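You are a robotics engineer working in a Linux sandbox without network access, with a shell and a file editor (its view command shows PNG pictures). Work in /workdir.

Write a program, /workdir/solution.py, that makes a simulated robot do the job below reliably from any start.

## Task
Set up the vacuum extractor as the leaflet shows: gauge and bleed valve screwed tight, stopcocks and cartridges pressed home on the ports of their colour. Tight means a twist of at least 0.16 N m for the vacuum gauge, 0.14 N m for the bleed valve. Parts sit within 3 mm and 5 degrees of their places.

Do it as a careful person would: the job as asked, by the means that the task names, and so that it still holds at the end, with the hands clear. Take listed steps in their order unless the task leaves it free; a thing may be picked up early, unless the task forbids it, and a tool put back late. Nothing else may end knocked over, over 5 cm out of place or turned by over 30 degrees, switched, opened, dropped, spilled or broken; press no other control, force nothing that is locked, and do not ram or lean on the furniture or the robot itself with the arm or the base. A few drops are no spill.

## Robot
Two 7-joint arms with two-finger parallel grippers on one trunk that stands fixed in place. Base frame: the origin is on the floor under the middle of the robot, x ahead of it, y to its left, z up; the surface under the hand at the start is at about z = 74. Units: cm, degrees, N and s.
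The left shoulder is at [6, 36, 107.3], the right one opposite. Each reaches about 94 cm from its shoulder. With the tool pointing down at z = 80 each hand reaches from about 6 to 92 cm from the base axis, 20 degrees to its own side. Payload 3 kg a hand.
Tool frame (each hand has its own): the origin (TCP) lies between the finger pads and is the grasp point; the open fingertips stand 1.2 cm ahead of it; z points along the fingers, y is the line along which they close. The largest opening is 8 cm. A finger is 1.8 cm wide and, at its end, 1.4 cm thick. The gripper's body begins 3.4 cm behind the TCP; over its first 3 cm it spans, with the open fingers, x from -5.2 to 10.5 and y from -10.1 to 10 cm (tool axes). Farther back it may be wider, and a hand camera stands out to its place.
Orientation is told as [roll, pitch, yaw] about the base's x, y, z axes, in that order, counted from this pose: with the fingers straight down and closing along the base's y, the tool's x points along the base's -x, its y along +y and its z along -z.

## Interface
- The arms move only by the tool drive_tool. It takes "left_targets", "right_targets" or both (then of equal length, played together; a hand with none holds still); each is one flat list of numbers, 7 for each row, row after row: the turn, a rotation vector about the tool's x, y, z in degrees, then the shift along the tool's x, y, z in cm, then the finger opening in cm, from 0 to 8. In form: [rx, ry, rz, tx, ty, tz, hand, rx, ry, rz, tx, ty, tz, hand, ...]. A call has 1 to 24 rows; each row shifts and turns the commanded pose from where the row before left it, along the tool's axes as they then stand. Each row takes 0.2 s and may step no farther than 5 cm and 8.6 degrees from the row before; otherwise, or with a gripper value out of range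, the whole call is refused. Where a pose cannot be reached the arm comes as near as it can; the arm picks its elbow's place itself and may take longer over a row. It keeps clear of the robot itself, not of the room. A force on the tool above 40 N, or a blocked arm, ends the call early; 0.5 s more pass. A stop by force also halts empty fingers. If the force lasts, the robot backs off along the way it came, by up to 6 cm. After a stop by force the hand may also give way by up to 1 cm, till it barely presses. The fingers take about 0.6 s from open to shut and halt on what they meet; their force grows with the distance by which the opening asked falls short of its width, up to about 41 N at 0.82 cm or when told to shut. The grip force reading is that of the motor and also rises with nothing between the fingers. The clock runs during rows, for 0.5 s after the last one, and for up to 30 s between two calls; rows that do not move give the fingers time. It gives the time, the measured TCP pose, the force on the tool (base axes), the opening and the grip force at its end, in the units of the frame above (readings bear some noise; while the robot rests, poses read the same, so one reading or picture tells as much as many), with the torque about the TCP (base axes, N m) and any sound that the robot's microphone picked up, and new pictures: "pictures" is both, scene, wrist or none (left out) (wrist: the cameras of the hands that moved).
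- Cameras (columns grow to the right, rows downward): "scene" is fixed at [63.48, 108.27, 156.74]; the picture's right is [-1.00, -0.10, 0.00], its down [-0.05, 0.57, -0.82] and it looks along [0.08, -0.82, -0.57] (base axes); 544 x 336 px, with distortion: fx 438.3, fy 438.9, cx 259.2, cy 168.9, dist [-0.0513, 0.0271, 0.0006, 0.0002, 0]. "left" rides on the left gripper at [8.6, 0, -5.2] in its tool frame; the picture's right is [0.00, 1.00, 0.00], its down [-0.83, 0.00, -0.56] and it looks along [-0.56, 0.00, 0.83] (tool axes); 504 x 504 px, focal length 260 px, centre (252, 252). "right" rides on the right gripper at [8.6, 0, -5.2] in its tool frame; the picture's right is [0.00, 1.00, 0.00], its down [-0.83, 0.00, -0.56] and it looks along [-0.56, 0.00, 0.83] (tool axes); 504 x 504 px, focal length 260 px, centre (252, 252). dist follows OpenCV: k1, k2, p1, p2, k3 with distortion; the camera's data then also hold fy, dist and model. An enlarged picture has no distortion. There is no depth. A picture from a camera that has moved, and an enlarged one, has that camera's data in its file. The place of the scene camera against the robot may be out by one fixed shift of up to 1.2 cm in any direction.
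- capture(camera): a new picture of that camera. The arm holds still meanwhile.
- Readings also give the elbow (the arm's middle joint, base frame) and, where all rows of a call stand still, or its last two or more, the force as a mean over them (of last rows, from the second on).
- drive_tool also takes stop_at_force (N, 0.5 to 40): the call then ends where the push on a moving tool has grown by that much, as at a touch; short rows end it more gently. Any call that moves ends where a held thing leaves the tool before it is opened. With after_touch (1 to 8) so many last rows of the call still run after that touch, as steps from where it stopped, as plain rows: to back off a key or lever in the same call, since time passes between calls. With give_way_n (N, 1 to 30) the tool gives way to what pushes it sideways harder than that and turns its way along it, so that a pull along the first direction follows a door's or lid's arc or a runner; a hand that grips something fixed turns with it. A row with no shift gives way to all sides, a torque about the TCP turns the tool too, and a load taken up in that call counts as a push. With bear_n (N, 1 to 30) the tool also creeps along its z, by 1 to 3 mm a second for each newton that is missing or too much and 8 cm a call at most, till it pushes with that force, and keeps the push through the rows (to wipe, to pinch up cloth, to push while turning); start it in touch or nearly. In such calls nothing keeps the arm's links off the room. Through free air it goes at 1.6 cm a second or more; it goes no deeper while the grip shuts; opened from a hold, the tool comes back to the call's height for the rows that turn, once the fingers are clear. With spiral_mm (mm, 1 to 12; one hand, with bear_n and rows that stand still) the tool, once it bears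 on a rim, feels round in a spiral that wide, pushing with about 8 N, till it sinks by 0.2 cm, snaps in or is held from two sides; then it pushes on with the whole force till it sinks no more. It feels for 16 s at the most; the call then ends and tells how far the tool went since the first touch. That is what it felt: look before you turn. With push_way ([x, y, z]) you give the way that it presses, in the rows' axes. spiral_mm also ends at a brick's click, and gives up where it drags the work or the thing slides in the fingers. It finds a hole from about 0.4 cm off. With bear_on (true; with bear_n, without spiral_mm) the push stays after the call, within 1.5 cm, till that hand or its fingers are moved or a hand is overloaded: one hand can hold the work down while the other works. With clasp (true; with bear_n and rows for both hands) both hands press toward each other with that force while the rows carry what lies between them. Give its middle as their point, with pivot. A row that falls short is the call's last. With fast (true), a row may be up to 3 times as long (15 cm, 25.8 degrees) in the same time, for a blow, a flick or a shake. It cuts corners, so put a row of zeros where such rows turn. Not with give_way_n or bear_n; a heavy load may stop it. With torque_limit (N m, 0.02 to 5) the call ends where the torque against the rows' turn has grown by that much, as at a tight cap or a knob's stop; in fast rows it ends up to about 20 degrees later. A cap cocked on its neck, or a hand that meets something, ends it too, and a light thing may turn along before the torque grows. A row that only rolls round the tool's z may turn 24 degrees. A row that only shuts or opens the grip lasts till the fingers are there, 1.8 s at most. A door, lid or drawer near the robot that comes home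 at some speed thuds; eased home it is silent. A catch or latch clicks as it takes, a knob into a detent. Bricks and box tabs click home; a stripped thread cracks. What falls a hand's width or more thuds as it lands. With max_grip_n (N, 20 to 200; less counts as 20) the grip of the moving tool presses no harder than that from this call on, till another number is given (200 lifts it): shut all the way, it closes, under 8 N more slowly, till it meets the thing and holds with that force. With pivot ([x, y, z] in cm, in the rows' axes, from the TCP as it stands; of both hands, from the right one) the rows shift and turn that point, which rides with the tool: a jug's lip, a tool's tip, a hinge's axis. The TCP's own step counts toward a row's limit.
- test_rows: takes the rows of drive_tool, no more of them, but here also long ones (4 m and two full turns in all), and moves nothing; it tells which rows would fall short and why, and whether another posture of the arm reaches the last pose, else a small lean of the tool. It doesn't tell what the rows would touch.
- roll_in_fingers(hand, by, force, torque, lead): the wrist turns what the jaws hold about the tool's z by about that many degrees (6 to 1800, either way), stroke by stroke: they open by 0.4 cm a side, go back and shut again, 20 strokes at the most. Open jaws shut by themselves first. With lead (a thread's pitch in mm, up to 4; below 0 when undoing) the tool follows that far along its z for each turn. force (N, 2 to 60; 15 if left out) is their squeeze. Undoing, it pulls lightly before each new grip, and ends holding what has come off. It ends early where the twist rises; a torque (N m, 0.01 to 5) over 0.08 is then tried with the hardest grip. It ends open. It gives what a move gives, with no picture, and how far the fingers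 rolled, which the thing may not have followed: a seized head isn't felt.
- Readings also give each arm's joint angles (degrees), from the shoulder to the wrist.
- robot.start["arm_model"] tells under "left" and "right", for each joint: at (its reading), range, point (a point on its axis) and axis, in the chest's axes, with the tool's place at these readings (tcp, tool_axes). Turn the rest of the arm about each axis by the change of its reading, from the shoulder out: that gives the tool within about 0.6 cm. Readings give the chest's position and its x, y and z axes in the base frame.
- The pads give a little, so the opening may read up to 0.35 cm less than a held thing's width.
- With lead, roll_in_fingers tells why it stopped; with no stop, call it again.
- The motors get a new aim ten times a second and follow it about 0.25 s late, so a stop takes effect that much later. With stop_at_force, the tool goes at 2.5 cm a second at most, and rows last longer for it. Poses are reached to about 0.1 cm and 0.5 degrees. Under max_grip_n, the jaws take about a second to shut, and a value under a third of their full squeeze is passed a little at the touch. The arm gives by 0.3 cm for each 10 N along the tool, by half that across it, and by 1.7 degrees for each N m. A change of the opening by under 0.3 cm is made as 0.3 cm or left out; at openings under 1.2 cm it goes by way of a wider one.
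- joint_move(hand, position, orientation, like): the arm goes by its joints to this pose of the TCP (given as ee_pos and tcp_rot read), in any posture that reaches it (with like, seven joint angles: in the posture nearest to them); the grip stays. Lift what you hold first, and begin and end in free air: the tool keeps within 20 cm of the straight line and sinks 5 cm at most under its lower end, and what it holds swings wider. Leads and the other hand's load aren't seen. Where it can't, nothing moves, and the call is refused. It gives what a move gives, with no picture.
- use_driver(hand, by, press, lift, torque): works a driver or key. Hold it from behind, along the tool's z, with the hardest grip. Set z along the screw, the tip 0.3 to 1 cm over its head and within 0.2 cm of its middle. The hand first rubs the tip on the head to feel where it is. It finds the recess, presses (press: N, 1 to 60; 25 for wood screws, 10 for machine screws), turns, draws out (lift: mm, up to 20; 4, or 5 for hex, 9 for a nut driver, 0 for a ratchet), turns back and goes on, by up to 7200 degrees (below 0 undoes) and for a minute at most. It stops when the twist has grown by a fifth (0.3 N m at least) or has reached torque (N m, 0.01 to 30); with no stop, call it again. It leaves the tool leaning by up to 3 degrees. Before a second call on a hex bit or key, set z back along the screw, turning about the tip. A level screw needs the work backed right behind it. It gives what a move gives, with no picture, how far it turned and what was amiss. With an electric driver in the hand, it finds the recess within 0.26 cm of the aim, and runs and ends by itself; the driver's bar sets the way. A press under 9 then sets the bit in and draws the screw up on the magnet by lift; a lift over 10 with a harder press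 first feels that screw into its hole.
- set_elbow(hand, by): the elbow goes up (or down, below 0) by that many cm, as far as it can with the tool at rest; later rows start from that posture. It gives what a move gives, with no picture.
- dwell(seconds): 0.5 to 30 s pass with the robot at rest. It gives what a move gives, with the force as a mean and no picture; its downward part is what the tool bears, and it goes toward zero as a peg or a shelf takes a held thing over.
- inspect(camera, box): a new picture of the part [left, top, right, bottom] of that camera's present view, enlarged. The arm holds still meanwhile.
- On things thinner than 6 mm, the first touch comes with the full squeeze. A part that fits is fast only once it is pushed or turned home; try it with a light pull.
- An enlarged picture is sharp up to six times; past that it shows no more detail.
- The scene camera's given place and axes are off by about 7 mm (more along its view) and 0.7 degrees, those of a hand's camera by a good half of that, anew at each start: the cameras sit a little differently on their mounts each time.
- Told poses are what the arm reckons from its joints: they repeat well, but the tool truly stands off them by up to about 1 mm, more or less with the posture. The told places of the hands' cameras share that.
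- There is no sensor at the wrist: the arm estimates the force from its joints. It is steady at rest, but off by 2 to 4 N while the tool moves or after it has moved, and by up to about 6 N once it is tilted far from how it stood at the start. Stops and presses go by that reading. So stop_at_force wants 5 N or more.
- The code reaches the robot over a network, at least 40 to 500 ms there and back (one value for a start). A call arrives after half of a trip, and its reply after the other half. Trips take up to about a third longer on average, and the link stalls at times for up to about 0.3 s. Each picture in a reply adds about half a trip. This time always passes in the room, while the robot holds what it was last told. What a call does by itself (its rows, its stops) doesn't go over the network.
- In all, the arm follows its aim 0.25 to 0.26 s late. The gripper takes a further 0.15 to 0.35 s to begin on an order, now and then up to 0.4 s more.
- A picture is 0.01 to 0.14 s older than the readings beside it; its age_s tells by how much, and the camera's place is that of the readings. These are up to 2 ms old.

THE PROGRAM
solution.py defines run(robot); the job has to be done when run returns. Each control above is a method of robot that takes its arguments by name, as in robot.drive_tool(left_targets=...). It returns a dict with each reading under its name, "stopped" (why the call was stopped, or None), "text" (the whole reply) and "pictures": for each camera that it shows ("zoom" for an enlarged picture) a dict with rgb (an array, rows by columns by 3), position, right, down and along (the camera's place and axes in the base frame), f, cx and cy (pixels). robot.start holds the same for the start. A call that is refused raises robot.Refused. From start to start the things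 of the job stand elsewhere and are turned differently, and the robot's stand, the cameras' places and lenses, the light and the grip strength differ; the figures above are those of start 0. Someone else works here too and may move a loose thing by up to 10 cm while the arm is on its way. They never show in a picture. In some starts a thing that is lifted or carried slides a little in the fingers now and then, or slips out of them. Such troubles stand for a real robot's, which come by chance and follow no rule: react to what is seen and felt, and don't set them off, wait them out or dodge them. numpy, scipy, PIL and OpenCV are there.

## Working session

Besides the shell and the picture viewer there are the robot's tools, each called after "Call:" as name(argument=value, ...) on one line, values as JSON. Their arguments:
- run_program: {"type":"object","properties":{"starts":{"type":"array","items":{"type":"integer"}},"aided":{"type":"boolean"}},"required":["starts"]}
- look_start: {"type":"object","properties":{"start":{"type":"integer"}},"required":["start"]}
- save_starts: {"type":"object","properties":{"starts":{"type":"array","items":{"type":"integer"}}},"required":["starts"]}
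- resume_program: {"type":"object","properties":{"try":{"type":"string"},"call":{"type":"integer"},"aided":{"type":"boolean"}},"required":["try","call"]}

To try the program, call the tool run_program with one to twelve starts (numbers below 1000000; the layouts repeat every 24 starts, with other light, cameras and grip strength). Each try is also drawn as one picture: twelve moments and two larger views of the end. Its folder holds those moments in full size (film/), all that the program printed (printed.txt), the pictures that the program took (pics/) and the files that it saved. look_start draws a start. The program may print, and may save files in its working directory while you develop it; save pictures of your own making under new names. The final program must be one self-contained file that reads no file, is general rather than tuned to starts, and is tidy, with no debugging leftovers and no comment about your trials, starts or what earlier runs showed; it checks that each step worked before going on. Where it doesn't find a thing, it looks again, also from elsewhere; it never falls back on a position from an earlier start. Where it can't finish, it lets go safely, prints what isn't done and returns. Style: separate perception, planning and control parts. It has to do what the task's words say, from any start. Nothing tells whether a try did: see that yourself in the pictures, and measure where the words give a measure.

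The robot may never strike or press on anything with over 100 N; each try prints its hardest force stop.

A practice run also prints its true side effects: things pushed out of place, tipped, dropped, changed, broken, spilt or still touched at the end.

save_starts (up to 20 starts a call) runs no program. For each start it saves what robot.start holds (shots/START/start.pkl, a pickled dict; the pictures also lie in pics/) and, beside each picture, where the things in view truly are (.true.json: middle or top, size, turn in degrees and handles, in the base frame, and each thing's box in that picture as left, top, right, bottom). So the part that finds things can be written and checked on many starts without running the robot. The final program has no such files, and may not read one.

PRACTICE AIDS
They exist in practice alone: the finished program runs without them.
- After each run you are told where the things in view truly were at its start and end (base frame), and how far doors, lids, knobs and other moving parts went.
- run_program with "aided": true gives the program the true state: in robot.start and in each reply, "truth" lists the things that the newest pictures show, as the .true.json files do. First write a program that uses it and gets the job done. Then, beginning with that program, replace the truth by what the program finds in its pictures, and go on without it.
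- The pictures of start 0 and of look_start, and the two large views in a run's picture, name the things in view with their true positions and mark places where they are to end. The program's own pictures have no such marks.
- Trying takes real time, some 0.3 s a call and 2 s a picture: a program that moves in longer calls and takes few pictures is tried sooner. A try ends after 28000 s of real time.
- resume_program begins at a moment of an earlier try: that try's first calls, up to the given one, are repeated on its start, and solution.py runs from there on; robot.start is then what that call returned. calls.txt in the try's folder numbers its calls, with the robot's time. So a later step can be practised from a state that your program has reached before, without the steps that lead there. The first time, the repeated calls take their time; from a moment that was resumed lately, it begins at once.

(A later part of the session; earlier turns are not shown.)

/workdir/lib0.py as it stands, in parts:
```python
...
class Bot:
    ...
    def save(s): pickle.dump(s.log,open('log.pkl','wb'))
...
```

View /workdir/tmp/m.png

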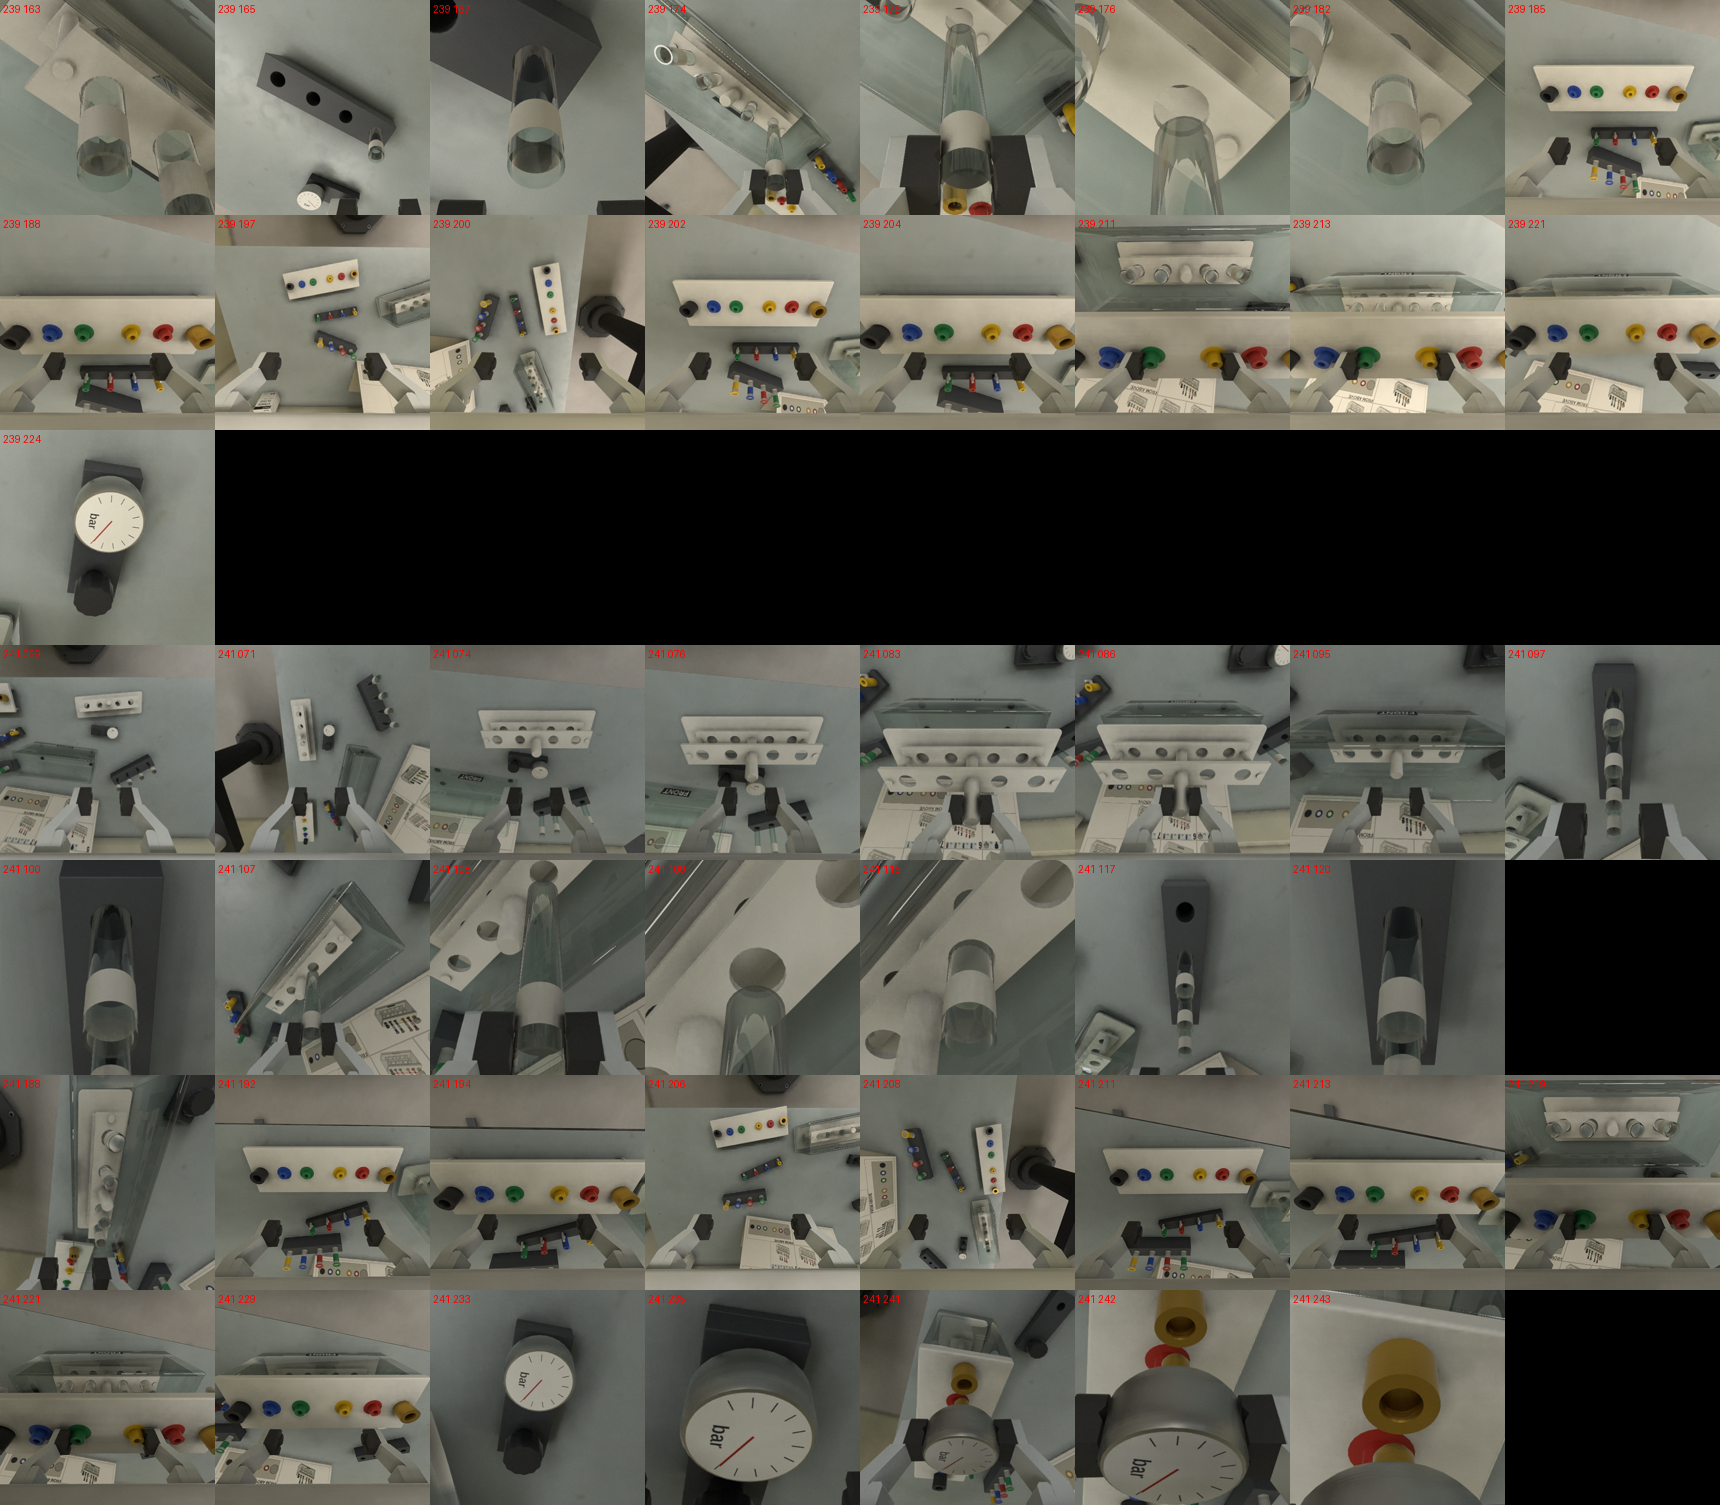

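Call:
run_program(starts=[250,251,252,253,254,255,256,257,258,259,260,261])

```text
start 250: the program ran to its end; ended at 930 s after 379 calls; force stops 0; side effects: none; picture: runs/062_start250/film.png
truly, at the start (base frame, cm): extractor tank middle [78.1, 6.3, 79.8], turned -74.0 degrees; collection rack middle [58.5, 34.5, 79.0], turned -92.0 degrees; collection tube middle [85.3, 42.3, 79.3], turned -112.0 degrees; collection tube middle [83.6, 38.1, 79.3], turned -112.0 degrees; collection tube middle [81.9, 34.0, 79.3], turned -112.0 degrees; collection tube middle [80.2, 29.8, 79.3], turned -112.0 degrees; extractor lid middle [59.0, -12.4, 76.6], turned -88.0 degrees; vacuum gauge middle [69.8, 35.3, 76.5], turned -111.0 degrees; bleed valve middle [67.6, 29.7, 76.4], turned -111.0 degrees; red stopcock middle [72.1, -20.0, 76.3], turned -70.0 degrees; yellow stopcock middle [69.1, -11.5, 76.3], turned -70.0 degrees; green stopcock middle [73.6, -24.3, 76.3], turned -70.0 degrees; blue stopcock middle [70.6, -15.8, 76.3], turned -70.0 degrees; red extraction cartridge middle [83.7, -23.2, 78.2], turned -69.0 degrees; yellow extraction cartridge middle [86.9, -31.6, 78.2], turned -69.0 degrees; green extraction cartridge middle [82.1, -19.0, 78.2], turned -69.0 degrees
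truly, at the end (base frame, cm): extractor tank middle [66.8, 7.2, 79.8], turned -70.0 degrees; collection rack middle [67.0, 7.1, 80.0], turned -70.0 degrees; collection tube middle [66.0, 9.7, 80.2], turned -87.0 degrees; collection tube middle [68.0, 4.5, 80.2], turned -80.0 degrees; collection tube middle [64.8, 13.4, 80.2], turned -70.0 degrees; collection tube middle [69.3, 1.0, 80.2], turned -70.0 degrees; extractor lid middle [66.9, 7.1, 85.9], turned -70.0 degrees; vacuum gauge middle [63.3, 16.9, 89.4], turned -70.0 degrees; bleed valve middle [70.5, -2.6, 89.3], turned -110.0 degrees; red stopcock middle [64.3, 13.2, 88.7], turned -69.0 degrees; yellow stopcock middle [65.6, 9.6, 88.7], turned -69.0 degrees; green stopcock middle [67.5, 4.4, 88.7], turned -70.0 degrees; blue stopcock middle [68.9, 0.8, 88.7], turned -69.0 degrees; red extraction cartridge middle [64.7, 13.3, 93.2], turned -60.0 degrees; yellow extraction cartridge middle [66.0, 9.7, 93.3], turned -70.0 degrees; green extraction cartridge middle [67.9, 4.5, 93.3], turned -69.0 degrees
the rack slipped in the fingers

start 251: the program ran to its end; ended at 836 s after 362 calls; force stops 0; side effects: none; picture: runs/062_start251/film.png
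truly, at the start (base frame, cm): extractor tank middle [79.6, 5.1, 79.8], turned -71.0 degrees; collection rack middle [60.0, 37.0, 79.0], turned -88.0 degrees; collection tube middle [78.4, 43.1, 79.3], turned -79.0 degrees; collection tube middle [79.2, 38.6, 79.3], turned -79.0 degrees; collection tube middle [80.1, 34.2, 79.3], turned -79.0 degrees; collection tube middle [80.9, 29.8, 79.3], turned -79.0 degrees; extractor lid middle [61.1, -12.7, 76.6], turned -78.0 degrees; vacuum gauge middle [69.4, 30.1, 76.5], turned -101.0 degrees; bleed valve middle [68.2, 24.2, 76.4], turned -101.0 degrees; red stopcock middle [70.9, -25.0, 76.3], turned -95.0 degrees; yellow stopcock middle [71.7, -16.0, 76.3], turned -95.0 degrees; green stopcock middle [70.5, -29.5, 76.3], turned -95.0 degrees; blue stopcock middle [71.3, -20.5, 76.3], turned -95.0 degrees; red extraction cartridge middle [84.6, -17.0, 78.2], turned -102.0 degrees; yellow extraction cartridge middle [82.7, -25.8, 78.2], turned -102.0 degrees; green extraction cartridge middle [85.6, -12.6, 78.2], turned -102.0 degrees
truly, at the end (base frame, cm): extractor tank middle [68.0, 4.9, 79.8], turned -70.0 degrees; collection rack middle [68.0, 5.0, 80.0], turned -70.0 degrees; collection tube middle [67.0, 7.6, 80.2], turned -50.0 degrees; collection tube middle [69.0, 2.4, 80.2], turned -51.0 degrees; collection tube middle [65.8, 11.2, 80.2], turned -140.0 degrees; collection tube middle [70.2, -1.1, 80.2], turned -40.0 degrees; extractor lid middle [68.1, 4.9, 85.9], turned -70.0 degrees; vacuum gauge middle [64.5, 14.6, 89.4], turned -70.0 degrees; bleed valve middle [71.6, -4.9, 89.3], turned -100.0 degrees; red stopcock middle [65.4, 10.9, 88.7], turned -69.0 degrees; yellow stopcock middle [66.7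, 7.4, 88.7], turned -69.0 degrees; green stopcock middle [68.7, 2.1, 88.7], turned -71.0 degrees; blue stopcock middle [70.0, -1.5, 88.7], turned -69.0 degrees; red extraction cartridge middle [65.8, 11.1, 93.3], turned -80.0 degrees; yellow extraction cartridge middle [67.1, 7.5, 93.3], turned -80.0 degrees; green extraction cartridge middle [69.0, 2.2, 93.2], turned -160.0 degrees
the tank is not in its place

start 252: the program ran to its end; ended at 850 s after 357 calls; force stops 0; side effects: none; picture: runs/062_start252/film.png
truly, at the start (base frame, cm): extractor tank middle [77.8, 9.3, 79.8], turned -98.0 degrees; collection rack middle [63.8, 29.7, 79.0], turned -95.0 degrees; collection tube middle [88.4, 40.0, 79.3], turned -103.0 degrees; collection tube middle [87.3, 35.6, 79.3], turned -103.0 degrees; collection tube middle [86.3, 31.3, 79.3], turned -103.0 degrees; collection tube middle [85.3, 26.9, 79.3], turned -103.0 degrees; extractor lid middle [59.4, -23.8, 76.6], turned -96.0 degrees; vacuum gauge middle [76.8, 36.1, 76.5], turned -91.0 degrees; bleed valve middle [76.7, 30.1, 76.4], turned -91.0 degrees; red stopcock middle [69.2, -24.3, 76.3], turned -94.0 degrees; yellow stopcock middle [69.9, -15.3, 76.3], turned -94.0 degrees; green stopcock middle [68.9, -28.8, 76.3], turned -94.0 degrees; blue stopcock middle [69.6, -19.8, 76.3], turned -94.0 degrees; red extraction cartridge middle [81.1, -17.1, 78.2], turned -70.0 degrees; yellow extraction cartridge middle [84.1, -25.5, 78.2], turned -70.0 degrees; green extraction cartridge middle [79.6, -12.8, 78.2], turned -70.0 degrees
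truly, at the end (base frame, cm): extractor tank middle [66.0, 3.0, 79.8], turned -110.0 degrees; collection rack middle [65.9, 3.0, 80.0], turned -110.0 degrees; collection tube middle [64.9, 0.4, 80.2], turned 10.0 degrees; collection tube middle [68.3, 9.3, 80.2], turned 18.0 degrees; collection tube middle [63.6, -3.1, 80.2], turned 69.0 degrees; extractor lid middle [66.1, 2.9, 85.9], turned -110.0 degrees; vacuum gauge middle [69.6, 12.7, 89.4], turned -110.0 degrees; bleed valve middle [62.5, -6.8, 89.3], turned -91.0 degrees; red stopcock middle [68.0, 9.2, 88.7], turned -110.0 degrees; yellow stopcock middle [66.7, 5.7, 88.7], turned -110.0 degrees; green stopcock middle [64.7, 0.4, 88.7], turned -110.0 degrees; blue stopcock middle [63.4, -3.1, 88.7], turned -110.0 degrees; red extraction cartridge middle [68.3, 9.1, 93.3], turned -30.0 degrees; yellow extraction cartridge middle [67.0, 5.6, 93.2], turned -70.0 degrees; green extraction cartridge middle [65.1, 0.3, 93.3], turned -70.0 degrees; blue extraction cartridge middle [63.8, -3.3, 93.3], turned -70.0 degrees

start 253: the program ran to its end; ended at 1040 s after 373 calls; force stops 0; side effects: none; picture: runs/062_start253/film.png
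truly, at the start (base frame, cm): extractor tank middle [76.6, 2.8, 79.8], turned -74.0 degrees; collection rack middle [59.9, 35.3, 79.0], turned -83.0 degrees; collection tube middle [87.0, 32.3, 79.3], turned -120.0 degrees; collection tube middle [84.7, 28.4, 79.3], turned -120.0 degrees; collection tube middle [82.5, 24.5, 79.3], turned -120.0 degrees; collection tube middle [80.2, 20.6, 79.3], turned -120.0 degrees; extractor lid middle [62.3, -13.4, 76.6], turned -91.0 degrees; vacuum gauge middle [71.9, 26.2, 76.5], turned -115.0 degrees; bleed valve middle [69.4, 20.7, 76.4], turned -115.0 degrees; red stopcock middle [70.0, -25.6, 76.3], turned -88.0 degrees; yellow stopcock middle [69.8, -16.6, 76.3], turned -88.0 degrees; green stopcock middle [70.2, -30.1, 76.3], turned -88.0 degrees; blue stopcock middle [69.9, -21.1, 76.3], turned -88.0 degrees; red extraction cartridge middle [84.4, -19.1, 78.2], turned -124.0 degrees; yellow extraction cartridge middle [79.4, -26.6, 78.2], turned -124.0 degrees; green extraction cartridge middle [86.9, -15.4, 78.2], turned -124.0 degrees
truly, at the end (base frame, cm): extractor tank middle [57.8, 12.8, 79.8], turned -90.0 degrees; collection rack middle [57.7, 12.9, 80.0], turned -90.0 degrees; collection tube middle [57.7, 15.7, 80.2], turned -80.0 degrees; collection tube middle [57.7, 10.2, 80.2], turned -115.0 degrees; collection tube middle [57.7, 19.6, 80.2], turned -90.0 degrees; collection tube middle [57.8, 6.3, 80.2], turned -101.0 degrees; extractor lid middle [57.8, 12.9, 85.9], turned -90.0 degrees; vacuum gauge middle [57.9, 23.3, 89.4], turned -91.0 degrees; bleed valve middle [57.8, 2.5, 89.3], turned -29.0 degrees; red stopcock middle [57.5, 19.5, 88.7], turned -89.0 degrees; yellow stopcock middle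 [57.5, 15.7, 88.7], turned -90.0 degrees; green stopcock middle [57.4, 10.1, 88.7], turned -91.0 degrees; blue stopcock middle [57.4, 6.3, 88.7], turned -90.0 degrees; red extraction cartridge middle [57.9, 19.5, 93.2], turned -170.0 degrees; yellow extraction cartridge middle [57.9, 15.7, 93.3], turned -121.0 degrees; green extraction cartridge middle [57.8, 10.1, 93.3], turned 159.0 degrees

start 254: the program ran to its end; ended at 882 s after 355 calls; force stops 0; side effects: none; picture: runs/062_start254/film.png
truly, at the start (base frame, cm): extractor tank middle [77.8, 2.6, 79.8], turned -109.0 degrees; collection rack middle [65.5, 31.8, 79.0], turned -100.0 degrees; collection tube middle [86.1, 37.4, 79.3], turned -88.0 degrees; collection tube middle [86.2, 32.9, 79.3], turned -88.0 degrees; collection tube middle [86.4, 28.4, 79.3], turned -88.0 degrees; collection tube middle [86.6, 23.9, 79.3], turned -88.0 degrees; extractor lid middle [58.4, -22.5, 76.6], turned -90.0 degrees; vacuum gauge middle [79.2, 25.7, 76.5], turned -113.0 degrees; bleed valve middle [76.8, 20.2, 76.4], turned -113.0 degrees; red stopcock middle [65.7, -20.7, 76.3], turned -92.0 degrees; yellow stopcock middle [66.0, -11.7, 76.3], turned -92.0 degrees; green stopcock middle [65.6, -25.2, 76.3], turned -92.0 degrees; blue stopcock middle [65.9, -16.2, 76.3], turned -92.0 degrees; red extraction cartridge middle [80.7, -21.7, 78.2], turned -86.0 degrees; yellow extraction cartridge middle [81.4, -30.7, 78.2], turned -86.0 degrees; green extraction cartridge middle [80.4, -17.2, 78.2], turned -86.0 degrees
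truly, at the end (base frame, cm): extractor tank middle [62.8, 5.1, 79.8], turned -110.0 degrees; collection rack middle [62.9, 5.0, 80.0], turned -110.0 degrees; collection tube middle [63.9, 7.6, 80.2], turned -60.0 degrees; collection tube middle [62.0, 2.5, 80.2], turned -59.0 degrees; collection tube middle [65.1, 11.2, 80.2], turned -60.0 degrees; collection tube middle [60.7, -1.2, 80.2], turned 40.0 degrees; extractor lid middle [62.7, 5.1, 85.9], turned -110.0 degrees; vacuum gauge middle [66.3, 14.9, 89.4], turned -110.0 degrees; bleed valve middle [59.2, -4.6, 89.3], turned -80.0 degrees; red stopcock middle [64.6, 11.5, 88.7], turned -110.0 degrees; yellow stopcock middle [63.3, 7.9, 88.7], turned -109.0 degrees; green stopcock middle [61.4, 2.6, 88.7], turned -110.0 degrees; blue stopcock middle [60.1, -0.9, 88.7], turned -110.0 degrees; red extraction cartridge middle [65.0, 11.4, 93.3], turned -90.0 degrees; yellow extraction cartridge middle [63.7, 7.8, 93.3], turned -90.0 degrees; green extraction cartridge middle [61.8, 2.5, 93.2], turned -90.0 degrees

start 255: the program ran to its end; ended at 855 s after 357 calls; force stops 0; side effects: none; picture: runs/062_start255/film.png
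truly, at the start (base frame, cm): extractor tank middle [70.6, 5.0, 79.8], turned -106.0 degrees; collection rack middle [59.2, 32.2, 79.0], turned -87.0 degrees; collection tube middle [83.9, 38.8, 79.3], turned -87.0 degrees; collection tube middle [84.1, 34.3, 79.3], turned -87.0 degrees; collection tube middle [84.3, 29.8, 79.3], turned -87.0 degrees; collection tube middle [84.6, 25.3, 79.3], turned -87.0 degrees; extractor lid middle [62.0, -25.8, 76.6], turned -96.0 degrees; vacuum gauge middle [68.5, 35.7, 76.5], turned -82.0 degrees; bleed valve middle [69.3, 29.8, 76.4], turned -82.0 degrees; red stopcock middle [75.6, -25.8, 76.3], turned -80.0 degrees; yellow stopcock middle [73.9, -16.9, 76.3], turned -80.0 degrees; green stopcock middle [76.4, -30.2, 76.3], turned -80.0 degrees; blue stopcock middle [74.8, -21.3, 76.3], turned -80.0 degrees; red extraction cartridge middle [88.3, -17.8, 78.2], turned -117.0 degrees; yellow extraction cartridge middle [84.2, -25.8, 78.2], turned -117.0 degrees; green extraction cartridge middle [90.4, -13.8, 78.2], turned -117.0 degrees
truly, at the end (base frame, cm): extractor tank middle [67.9, 2.1, 79.8], turned -100.0 degrees; collection rack middle [68.0, 2.1, 80.0], turned -100.0 degrees; collection tube middle [67.5, -0.6, 80.2], turned -89.0 degrees; collection tube middle [69.1, 8.6, 80.2], turned -110.0 degrees; collection tube middle [66.8, -4.4, 80.2], turned -80.0 degrees; extractor lid middle [67.8, 2.1, 85.9], turned -100.0 degrees; vacuum gauge middle [69.7, 12.4, 89.4], turned -100.0 degrees; bleed valve middle [66.0, -8.1, 89.3], turned -81.0 degrees; red stopcock middle [68.7, 8.7, 88.7], turned -100.0 degrees; yellow stopcock middle [68.0, 4.9, 88.7], turned -100.0 degrees; green stopcock middle [67.0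, -0.6, 88.7], turned -101.0 degrees; blue stopcock middle [66.3, -4.3, 88.7], turned -100.0 degrees; red extraction cartridge middle [69.0, 8.6, 93.2], turned -80.0 degrees; yellow extraction cartridge middle [68.3, 4.9, 93.2], turned -111.0 degrees; green extraction cartridge middle [67.3, -0.6, 93.3], turned -1.0 degrees; blue extraction cartridge middle [66.7, -4.4, 93.3], turned 159.0 degrees

start 256: the program ran to its end; ended at 876 s after 356 calls; force stops 0; side effects: none; picture: runs/062_start256/film.png
truly, at the start (base frame, cm): extractor tank middle [73.2, 9.9, 79.8], turned -88.0 degrees; collection rack middle [58.8, 34.0, 79.0], turned -93.0 degrees; collection tube middle [83.3, 33.8, 79.3], turned -88.0 degrees; collection tube middle [83.4, 29.3, 79.3], turned -88.0 degrees; collection tube middle [83.6, 24.8, 79.3], turned -88.0 degrees; collection tube middle [83.8, 20.3, 79.3], turned -88.0 degrees; extractor lid middle [62.2, -28.8, 76.6], turned -76.0 degrees; vacuum gauge middle [70.7, 36.1, 76.5], turned -107.0 degrees; bleed valve middle [69.0, 30.4, 76.4], turned -107.0 degrees; red stopcock middle [73.2, -18.2, 76.3], turned -100.0 degrees; yellow stopcock middle [74.9, -9.3, 76.3], turned -100.0 degrees; green stopcock middle [72.4, -22.6, 76.3], turned -100.0 degrees; blue stopcock middle [74.0, -13.8, 76.3], turned -100.0 degrees; red extraction cartridge middle [86.3, -20.2, 78.2], turned -57.0 degrees; yellow extraction cartridge middle [91.2, -27.7, 78.2], turned -57.0 degrees; green extraction cartridge middle [83.8, -16.4, 78.2], turned -57.0 degrees
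truly, at the end (base frame, cm): extractor tank middle [66.0, 9.0, 79.8], turned -70.0 degrees; collection rack middle [66.0, 8.9, 80.0], turned -70.0 degrees; collection tube middle [65.1, 11.5, 80.2], turned -131.0 degrees; collection tube middle [67.0, 6.2, 80.2], turned -59.0 degrees; collection tube middle [63.8, 15.1, 80.2], turned -12.0 degrees; collection tube middle [68.4, 2.7, 80.2], turned 41.0 degrees; extractor lid middle [66.1, 8.9, 85.9], turned -70.0 degrees; vacuum gauge middle [62.5, 18.7, 89.4], turned -70.0 degrees; bleed valve middle [69.7, -0.8, 89.3], turned -110.0 degrees; red stopcock middle [63.4, 15.0, 88.7], turned -69.0 degrees; yellow stopcock middle [64.8, 11.4, 88.7], turned -69.0 degrees; green stopcock middle [66.7, 6.2, 88.7], turned -70.0 degrees; blue stopcock middle [68.0, 2.6, 88.7], turned -69.0 degrees; red extraction cartridge middle [63.8, 15.1, 93.2], turned -60.0 degrees; yellow extraction cartridge middle [65.1, 11.6, 93.3], turned -74.0 degrees; green extraction cartridge middle [67.1, 6.3, 93.2], turned -130.0 degrees

start 257: the program ran to its end; ended at 877 s after 357 calls; force stops 0; side effects: none; picture: runs/062_start257/film.png
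truly, at the start (base frame, cm): extractor tank middle [74.7, 5.7, 79.8], turned -109.0 degrees; collection rack middle [61.8, 34.6, 79.0], turned -97.0 degrees; collection tube middle [82.2, 38.5, 79.3], turned -103.0 degrees; collection tube middle [81.2, 34.1, 79.3], turned -103.0 degrees; collection tube middle [80.2, 29.7, 79.3], turned -103.0 degrees; collection tube middle [79.2, 25.3, 79.3], turned -103.0 degrees; extractor lid middle [60.3, -26.3, 76.6], turned -88.0 degrees; vacuum gauge middle [71.9, 28.6, 76.5], turned -95.0 degrees; bleed valve middle [71.4, 22.6, 76.4], turned -95.0 degrees; red stopcock middle [73.7, -20.8, 76.3], turned -94.0 degrees; yellow stopcock middle [74.2, -11.8, 76.3], turned -94.0 degrees; green stopcock middle [73.4, -25.3, 76.3], turned -94.0 degrees; blue stopcock middle [74.0, -16.3, 76.3], turned -94.0 degrees; red extraction cartridge middle [82.0, -22.1, 78.2], turned -86.0 degrees; yellow extraction cartridge middle [82.7, -31.1, 78.2], turned -86.0 degrees; green extraction cartridge middle [81.6, -17.6, 78.2], turned -86.0 degrees
truly, at the end (base frame, cm): extractor tank middle [64.8, 5.0, 79.8], turned -100.0 degrees; collection rack middle [64.9, 5.1, 80.0], turned -100.0 degrees; collection tube middle [65.4, 7.9, 80.2], turned -99.0 degrees; collection tube middle [64.4, 2.4, 80.2], turned -99.0 degrees; collection tube middle [65.9, 11.6, 80.2], turned -89.0 degrees; collection tube middle [63.8, -1.4, 80.2], turned -89.0 degrees; extractor lid middle [64.8, 5.0, 85.9], turned -100.0 degrees; vacuum gauge middle [66.6, 15.2, 89.4], turned -99.0 degrees; bleed valve middle [63.1, -5.3, 89.3], turned -60.0 degrees; red stopcock middle [65.5, 11.5, 88.7], turned -99.0 degrees; yellow stopcock middle [64.9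, 7.8, 88.7], turned -99.0 degrees; green stopcock middle [64.0, 2.3, 88.7], turned -100.0 degrees; blue stopcock middle [63.4, -1.5, 88.7], turned -99.0 degrees; red extraction cartridge middle [65.9, 11.5, 93.3], turned -49.0 degrees; yellow extraction cartridge middle [65.3, 7.7, 93.4], turned -90.0 degrees; green extraction cartridge middle [64.4, 2.2, 93.3], turned -89.0 degrees

start 258: the program ran to its end; ended at 838 s after 354 calls; force stops 0; side effects: none; picture: runs/062_start258/film.png
truly, at the start (base frame, cm): extractor tank middle [76.9, 2.6, 79.8], turned -70.0 degrees; collection rack middle [60.4, 28.1, 79.0], turned -79.0 degrees; collection tube middle [83.0, 34.1, 79.3], turned -85.0 degrees; collection tube middle [83.4, 29.7, 79.3], turned -85.0 degrees; collection tube middle [83.7, 25.2, 79.3], turned -85.0 degrees; collection tube middle [84.1, 20.7, 79.3], turned -85.0 degrees; extractor lid middle [62.0, -26.0, 76.6], turned -90.0 degrees; vacuum gauge middle [75.9, 33.6, 76.5], turned -113.0 degrees; bleed valve middle [73.7, 28.0, 76.4], turned -113.0 degrees; red stopcock middle [74.1, -26.0, 76.3], turned -59.0 degrees; yellow stopcock middle [69.5, -18.3, 76.3], turned -59.0 degrees; green stopcock middle [76.4, -29.9, 76.3], turned -59.0 degrees; blue stopcock middle [71.8, -22.1, 76.3], turned -59.0 degrees; red extraction cartridge middle [86.8, -18.9, 78.2], turned -98.0 degrees; yellow extraction cartridge middle [85.6, -27.8, 78.2], turned -98.0 degrees; green extraction cartridge middle [87.4, -14.5, 78.2], turned -98.0 degrees
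truly, at the end (base frame, cm): extractor tank middle [68.4, 3.6, 79.8], turned -80.0 degrees; collection rack middle [68.5, 3.5, 80.0], turned -80.0 degrees; collection tube middle [68.0, 6.3, 80.2], turned -70.0 degrees; collection tube middle [68.9, 0.8, 80.2], turned -69.0 degrees; collection tube middle [67.4, 10.1, 80.2], turned 10.0 degrees; collection tube middle [69.6, -3.0, 80.2], turned -60.0 degrees; extractor lid middle [68.3, 3.6, 85.9], turned -80.0 degrees; vacuum gauge middle [66.5, 13.8, 89.4], turned -80.0 degrees; bleed valve middle [70.2, -6.6, 89.3], turned -111.0 degrees; red stopcock middle [66.8, 10.0, 88.7], turned -80.0 degrees; yellow stopcock middle [67.5, 6.3, 88.7], turned -79.0 degrees; green stopcock middle [68.4, 0.8, 88.7], turned -81.0 degrees; blue stopcock middle [69.1, -3.0, 88.7], turned -79.0 degrees; red extraction cartridge middle [67.2, 10.1, 93.2], turned -81.0 degrees; yellow extraction cartridge middle [67.9, 6.4, 93.2], turned -60.0 degrees; green extraction cartridge middle [68.8, 0.9, 93.3], turned -161.0 degrees

start 259: the program ran to its end; ended at 824 s after 352 calls; force stops 0; side effects: none; picture: runs/062_start259/film.png
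truly, at the start (base frame, cm): extractor tank middle [71.6, 4.7, 79.8], turned -86.0 degrees; collection rack middle [60.3, 30.1, 79.0], turned -92.0 degrees; collection tube middle [81.2, 39.2, 79.3], turned -93.0 degrees; collection tube middle [81.1, 34.7, 79.3], turned -93.0 degrees; collection tube middle [80.9, 30.2, 79.3], turned -93.0 degrees; collection tube middle [80.7, 25.7, 79.3], turned -93.0 degrees; extractor lid middle [63.4, -27.6, 76.6], turned -101.0 degrees; vacuum gauge middle [70.4, 32.7, 76.5], turned -80.0 degrees; bleed valve middle [71.5, 26.8, 76.4], turned -80.0 degrees; red stopcock middle [73.0, -24.2, 76.3], turned -91.0 degrees; yellow stopcock middle [73.2, -15.2, 76.3], turned -91.0 degrees; green stopcock middle [72.9, -28.7, 76.3], turned -91.0 degrees; blue stopcock middle [73.1, -19.7, 76.3], turned -91.0 degrees; red extraction cartridge middle [82.1, -13.9, 78.2], turned -81.0 degrees; yellow extraction cartridge middle [83.6, -22.8, 78.2], turned -81.0 degrees; green extraction cartridge middle [81.4, -9.5, 78.2], turned -81.0 degrees
truly, at the end (base frame, cm): extractor tank middle [67.9, 5.0, 79.8], turned -80.0 degrees; collection rack middle [68.0, 5.1, 80.0], turned -80.0 degrees; collection tube middle [67.5, 7.8, 80.2], turned -69.0 degrees; collection tube middle [68.5, 2.4, 80.2], turned -70.0 degrees; collection tube middle [66.9, 11.6, 80.2], turned -59.0 degrees; collection tube middle [69.1, -1.4, 80.2], turned -59.0 degrees; extractor lid middle [68.0, 4.9, 85.9], turned -80.0 degrees; vacuum gauge middle [66.1, 15.2, 89.4], turned -80.0 degrees; bleed valve middle [69.8, -5.3, 89.3], turned -80.0 degrees; red stopcock middle [66.4, 11.4, 88.7], turned -80.0 degrees; yellow stopcock middle [67.1, 7.6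, 88.7], turned -79.0 degrees; green stopcock middle [68.1, 2.1, 88.7], turned -80.0 degrees; blue stopcock middle [68.7, -1.6, 88.7], turned -79.0 degrees; red extraction cartridge middle [66.8, 11.4, 93.2], turned -80.0 degrees; yellow extraction cartridge middle [67.5, 7.7, 93.2], turned -90.0 degrees; green extraction cartridge middle [68.5, 2.2, 93.2], turned -160.0 degrees

start 260: the program ran to its end; ended at 877 s after 353 calls; force stops 0; side effects: none; picture: runs/062_start260/film.png
truly, at the start (base frame, cm): extractor tank middle [78.2, 6.8, 79.8], turned -118.0 degrees; collection rack middle [57.6, 33.5, 79.0], turned -91.0 degrees; collection tube middle [87.8, 41.0, 79.3], turned -99.0 degrees; collection tube middle [87.1, 36.5, 79.3], turned -99.0 degrees; collection tube middle [86.4, 32.1, 79.3], turned -99.0 degrees; collection tube middle [85.7, 27.6, 79.3], turned -99.0 degrees; extractor lid middle [59.9, -15.7, 76.6], turned -86.0 degrees; vacuum gauge middle [74.0, 33.3, 76.5], turned -71.0 degrees; bleed valve middle [75.9, 27.6, 76.4], turned -71.0 degrees; red stopcock middle [70.2, -26.6, 76.3], turned -88.0 degrees; yellow stopcock middle [69.9, -17.6, 76.3], turned -88.0 degrees; green stopcock middle [70.4, -31.0, 76.3], turned -88.0 degrees; blue stopcock middle [70.0, -22.1, 76.3], turned -88.0 degrees; red extraction cartridge middle [79.3, -24.3, 78.2], turned -97.0 degrees; yellow extraction cartridge middle [78.2, -33.2, 78.2], turned -97.0 degrees; green extraction cartridge middle [79.9, -19.8, 78.2], turned -97.0 degrees
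truly, at the end (base frame, cm): extractor tank middle [67.5, 5.1, 79.8], turned -80.0 degrees; collection rack middle [67.5, 5.1, 80.0], turned -80.0 degrees; collection tube middle [67.0, 7.8, 80.2], turned -40.0 degrees; collection tube middle [68.1, 2.3, 80.2], turned -41.0 degrees; collection tube middle [66.3, 11.5, 80.2], turned -50.0 degrees; collection tube middle [68.7, -1.4, 80.2], turned -69.0 degrees; extractor lid middle [67.5, 5.1, 85.9], turned -80.0 degrees; vacuum gauge middle [65.7, 15.3, 89.4], turned -80.0 degrees; bleed valve middle [69.3, -5.1, 89.3], turned -70.0 degrees; red stopcock middle [65.9, 11.5, 88.7], turned -79.0 degrees; yellow stopcock middle [66.6, 7.8, 88.7], turned -80.0 degrees; green stopcock middle [67.6, 2.3, 88.7], turned -80.0 degrees; blue stopcock middle [68.3, -1.5, 88.7], turned -79.0 degrees; red extraction cartridge middle [66.3, 11.6, 93.2], turned 0.0 degrees; yellow extraction cartridge middle [67.0, 7.8, 93.2], turned -90.0 degrees; green extraction cartridge middle [68.0, 2.3, 93.3], turned -100.0 degrees

start 261: the program ran to its end; ended at 947 s after 357 calls; force stops 0; side effects: none; picture: runs/062_start261/film.png
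truly, at the start (base frame, cm): extractor tank middle [71.0, 8.9, 79.8], turned -86.0 degrees; collection rack middle [60.5, 32.4, 79.0], turned -88.0 degrees; collection tube middle [81.0, 41.1, 79.3], turned -54.0 degrees; collection tube middle [83.7, 37.5, 79.3], turned -54.0 degrees; collection tube middle [86.4, 33.8, 79.3], turned -54.0 degrees; collection tube middle [89.0, 30.2, 79.3], turned -54.0 degrees; extractor lid middle [59.3, -25.3, 76.6], turned -89.0 degrees; vacuum gauge middle [71.7, 33.2, 76.5], turned -107.0 degrees; bleed valve middle [69.9, 27.4, 76.4], turned -107.0 degrees; red stopcock middle [68.1, -20.4, 76.3], turned -88.0 degrees; yellow stopcock middle [67.9, -11.4, 76.3], turned -88.0 degrees; green stopcock middle [68.2, -24.9, 76.3], turned -88.0 degrees; blue stopcock middle [68.0, -15.9, 76.3], turned -88.0 degrees; red extraction cartridge middle [86.5, -13.5, 78.2], turned -117.0 degrees; yellow extraction cartridge middle [82.5, -21.6, 78.2], turned -117.0 degrees; green extraction cartridge middle [88.6, -9.5, 78.2], turned -117.0 degrees
truly, at the end (base frame, cm): extractor tank middle [63.9, 5.1, 79.8], turned -110.0 degrees; collection rack middle [64.0, 5.1, 80.0], turned -110.0 degrees; collection tube middle [65.0, 7.8, 80.2], turned -60.0 degrees; collection tube middle [63.1, 2.6, 80.2], turned -56.0 degrees; collection tube middle [66.4, 11.3, 80.2], turned 70.0 degrees; collection tube middle [61.8, -1.0, 80.2], turned -50.0 degrees; extractor lid middle [64.1, 5.1, 85.9], turned -110.0 degrees; vacuum gauge middle [67.6, 14.9, 89.4], turned -110.0 degrees; bleed valve middle [60.5, -4.7, 89.3], turned -111.0 degrees; red stopcock middle [66.0, 11.4, 88.7], turned -110.0 degrees; yellow stopcock middle [64.7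, 7.9, 88.7], turned -109.0 degrees; green stopcock middle [62.7, 2.6, 88.7], turned -110.0 degrees; blue stopcock middle [61.4, -1.0, 88.7], turned -109.0 degrees; red extraction cartridge middle [66.3, 11.3, 93.3], turned -90.0 degrees; yellow extraction cartridge middle [65.0, 7.7, 93.2], turned -120.0 degrees; green extraction cartridge middle [63.1, 2.5, 93.3], turned 10.0 degrees
```

```bash
cd /workdir; cmp solution.py tmp/final_061.py && echo same; ls -d runs/062_start* | head -20; d=$(ls -d runs/062_start* | head -1); ls $d; ls $d/pics | tail -12; for d in runs/062_start*; do echo "== $d"; tail -3 $d/printed.txt; done
```

```text
same
runs/062_start250
runs/062_start251
runs/062_start252
runs/062_start253
runs/062_start254
runs/062_start255
runs/062_start256
runs/062_start257
runs/062_start258
runs/062_start259
runs/062_start260
runs/062_start261
calls.txt
film
film.png
pics
printed.txt
solution.py
409_zoom.json
409_zoom.png
411_zoom.json
411_zoom.png
417_zoom.json
417_zoom.png
418_zoom.json
418_zoom.png
419_zoom.json
419_zoom.png
425_zoom.json
425_zoom.png
== runs/062_start250
the rack slipped in the fingers
== runs/062_start251
the tank is not in its place
== runs/062_start252
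== runs/062_start253
== runs/062_start254
== runs/062_start255
== runs/062_start256
== runs/062_start257
== runs/062_start258
== runs/062_start259
== runs/062_start260
== runs/062_start261
```

```bash
cd /workdir; python3 - <<'E'
import glob
from PIL import Image, ImageDraw
ds=sorted(glob.glob('runs/062_start*'))
W=440
im=Image.new('RGB',(W*4,W*3))
for i,d in enumerate(ds):
    f=sorted(glob.glob(d+'/pics/*zoom.png'))[-1]
    p=Image.open(f).convert('RGB'); p.thumbnail((W,W))
    ImageDraw.Draw(p).text((5,5),d[-3:],fill=(255,0,0))
    im.paste(p,((i%4)*W,(i//4)*W))
im.save('tmp/end_062.png')
E
ls runs/062_start250/film
```

```text
00_0s.png
01_23s.png
02_54s.png
03_97s.png
04_135s.png
05_172s.png
06_221s.png
07_286s.png
08_355s.png
09_568s.png
10_761s.png
11_930s.png
```

View /workdir/tmp/end_062.png

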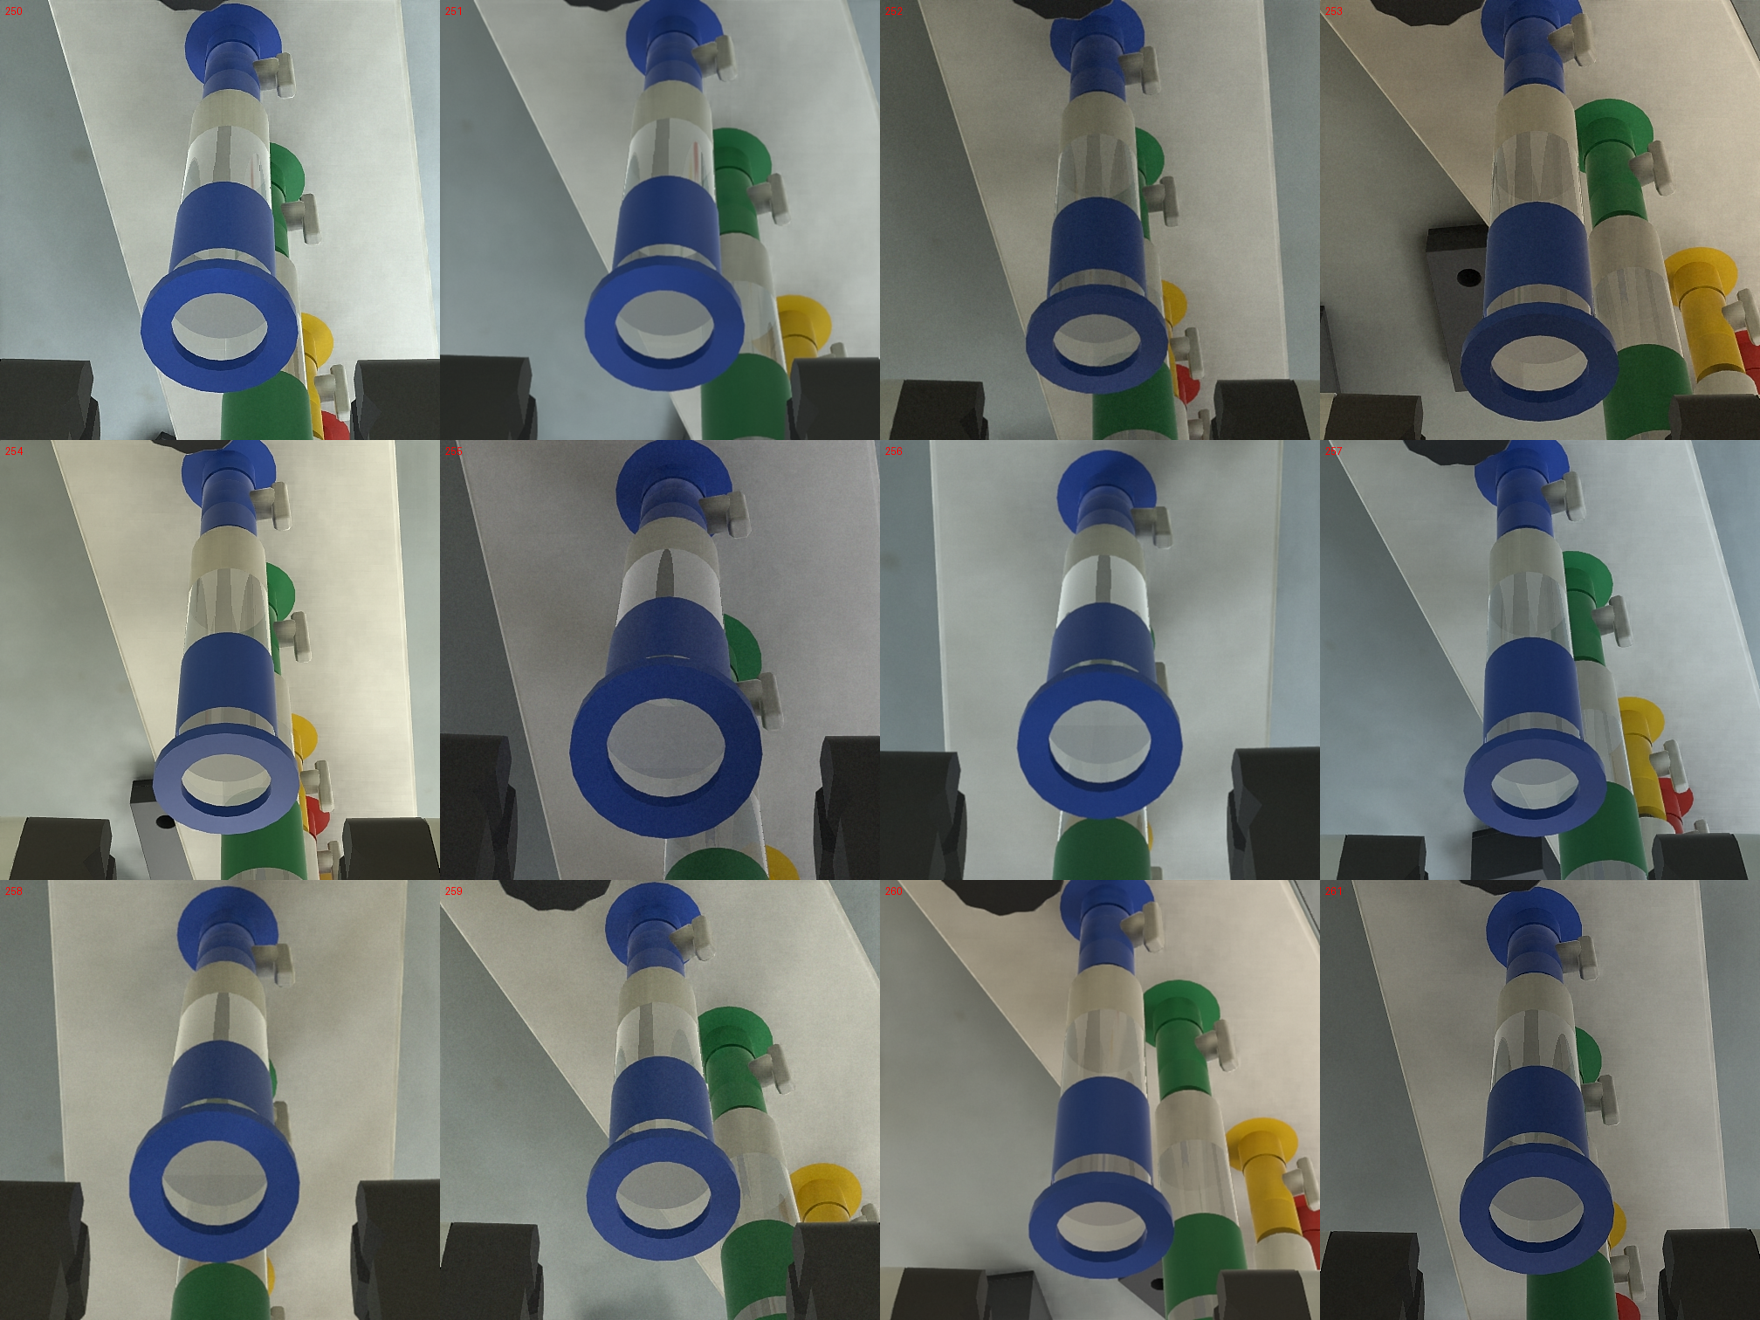

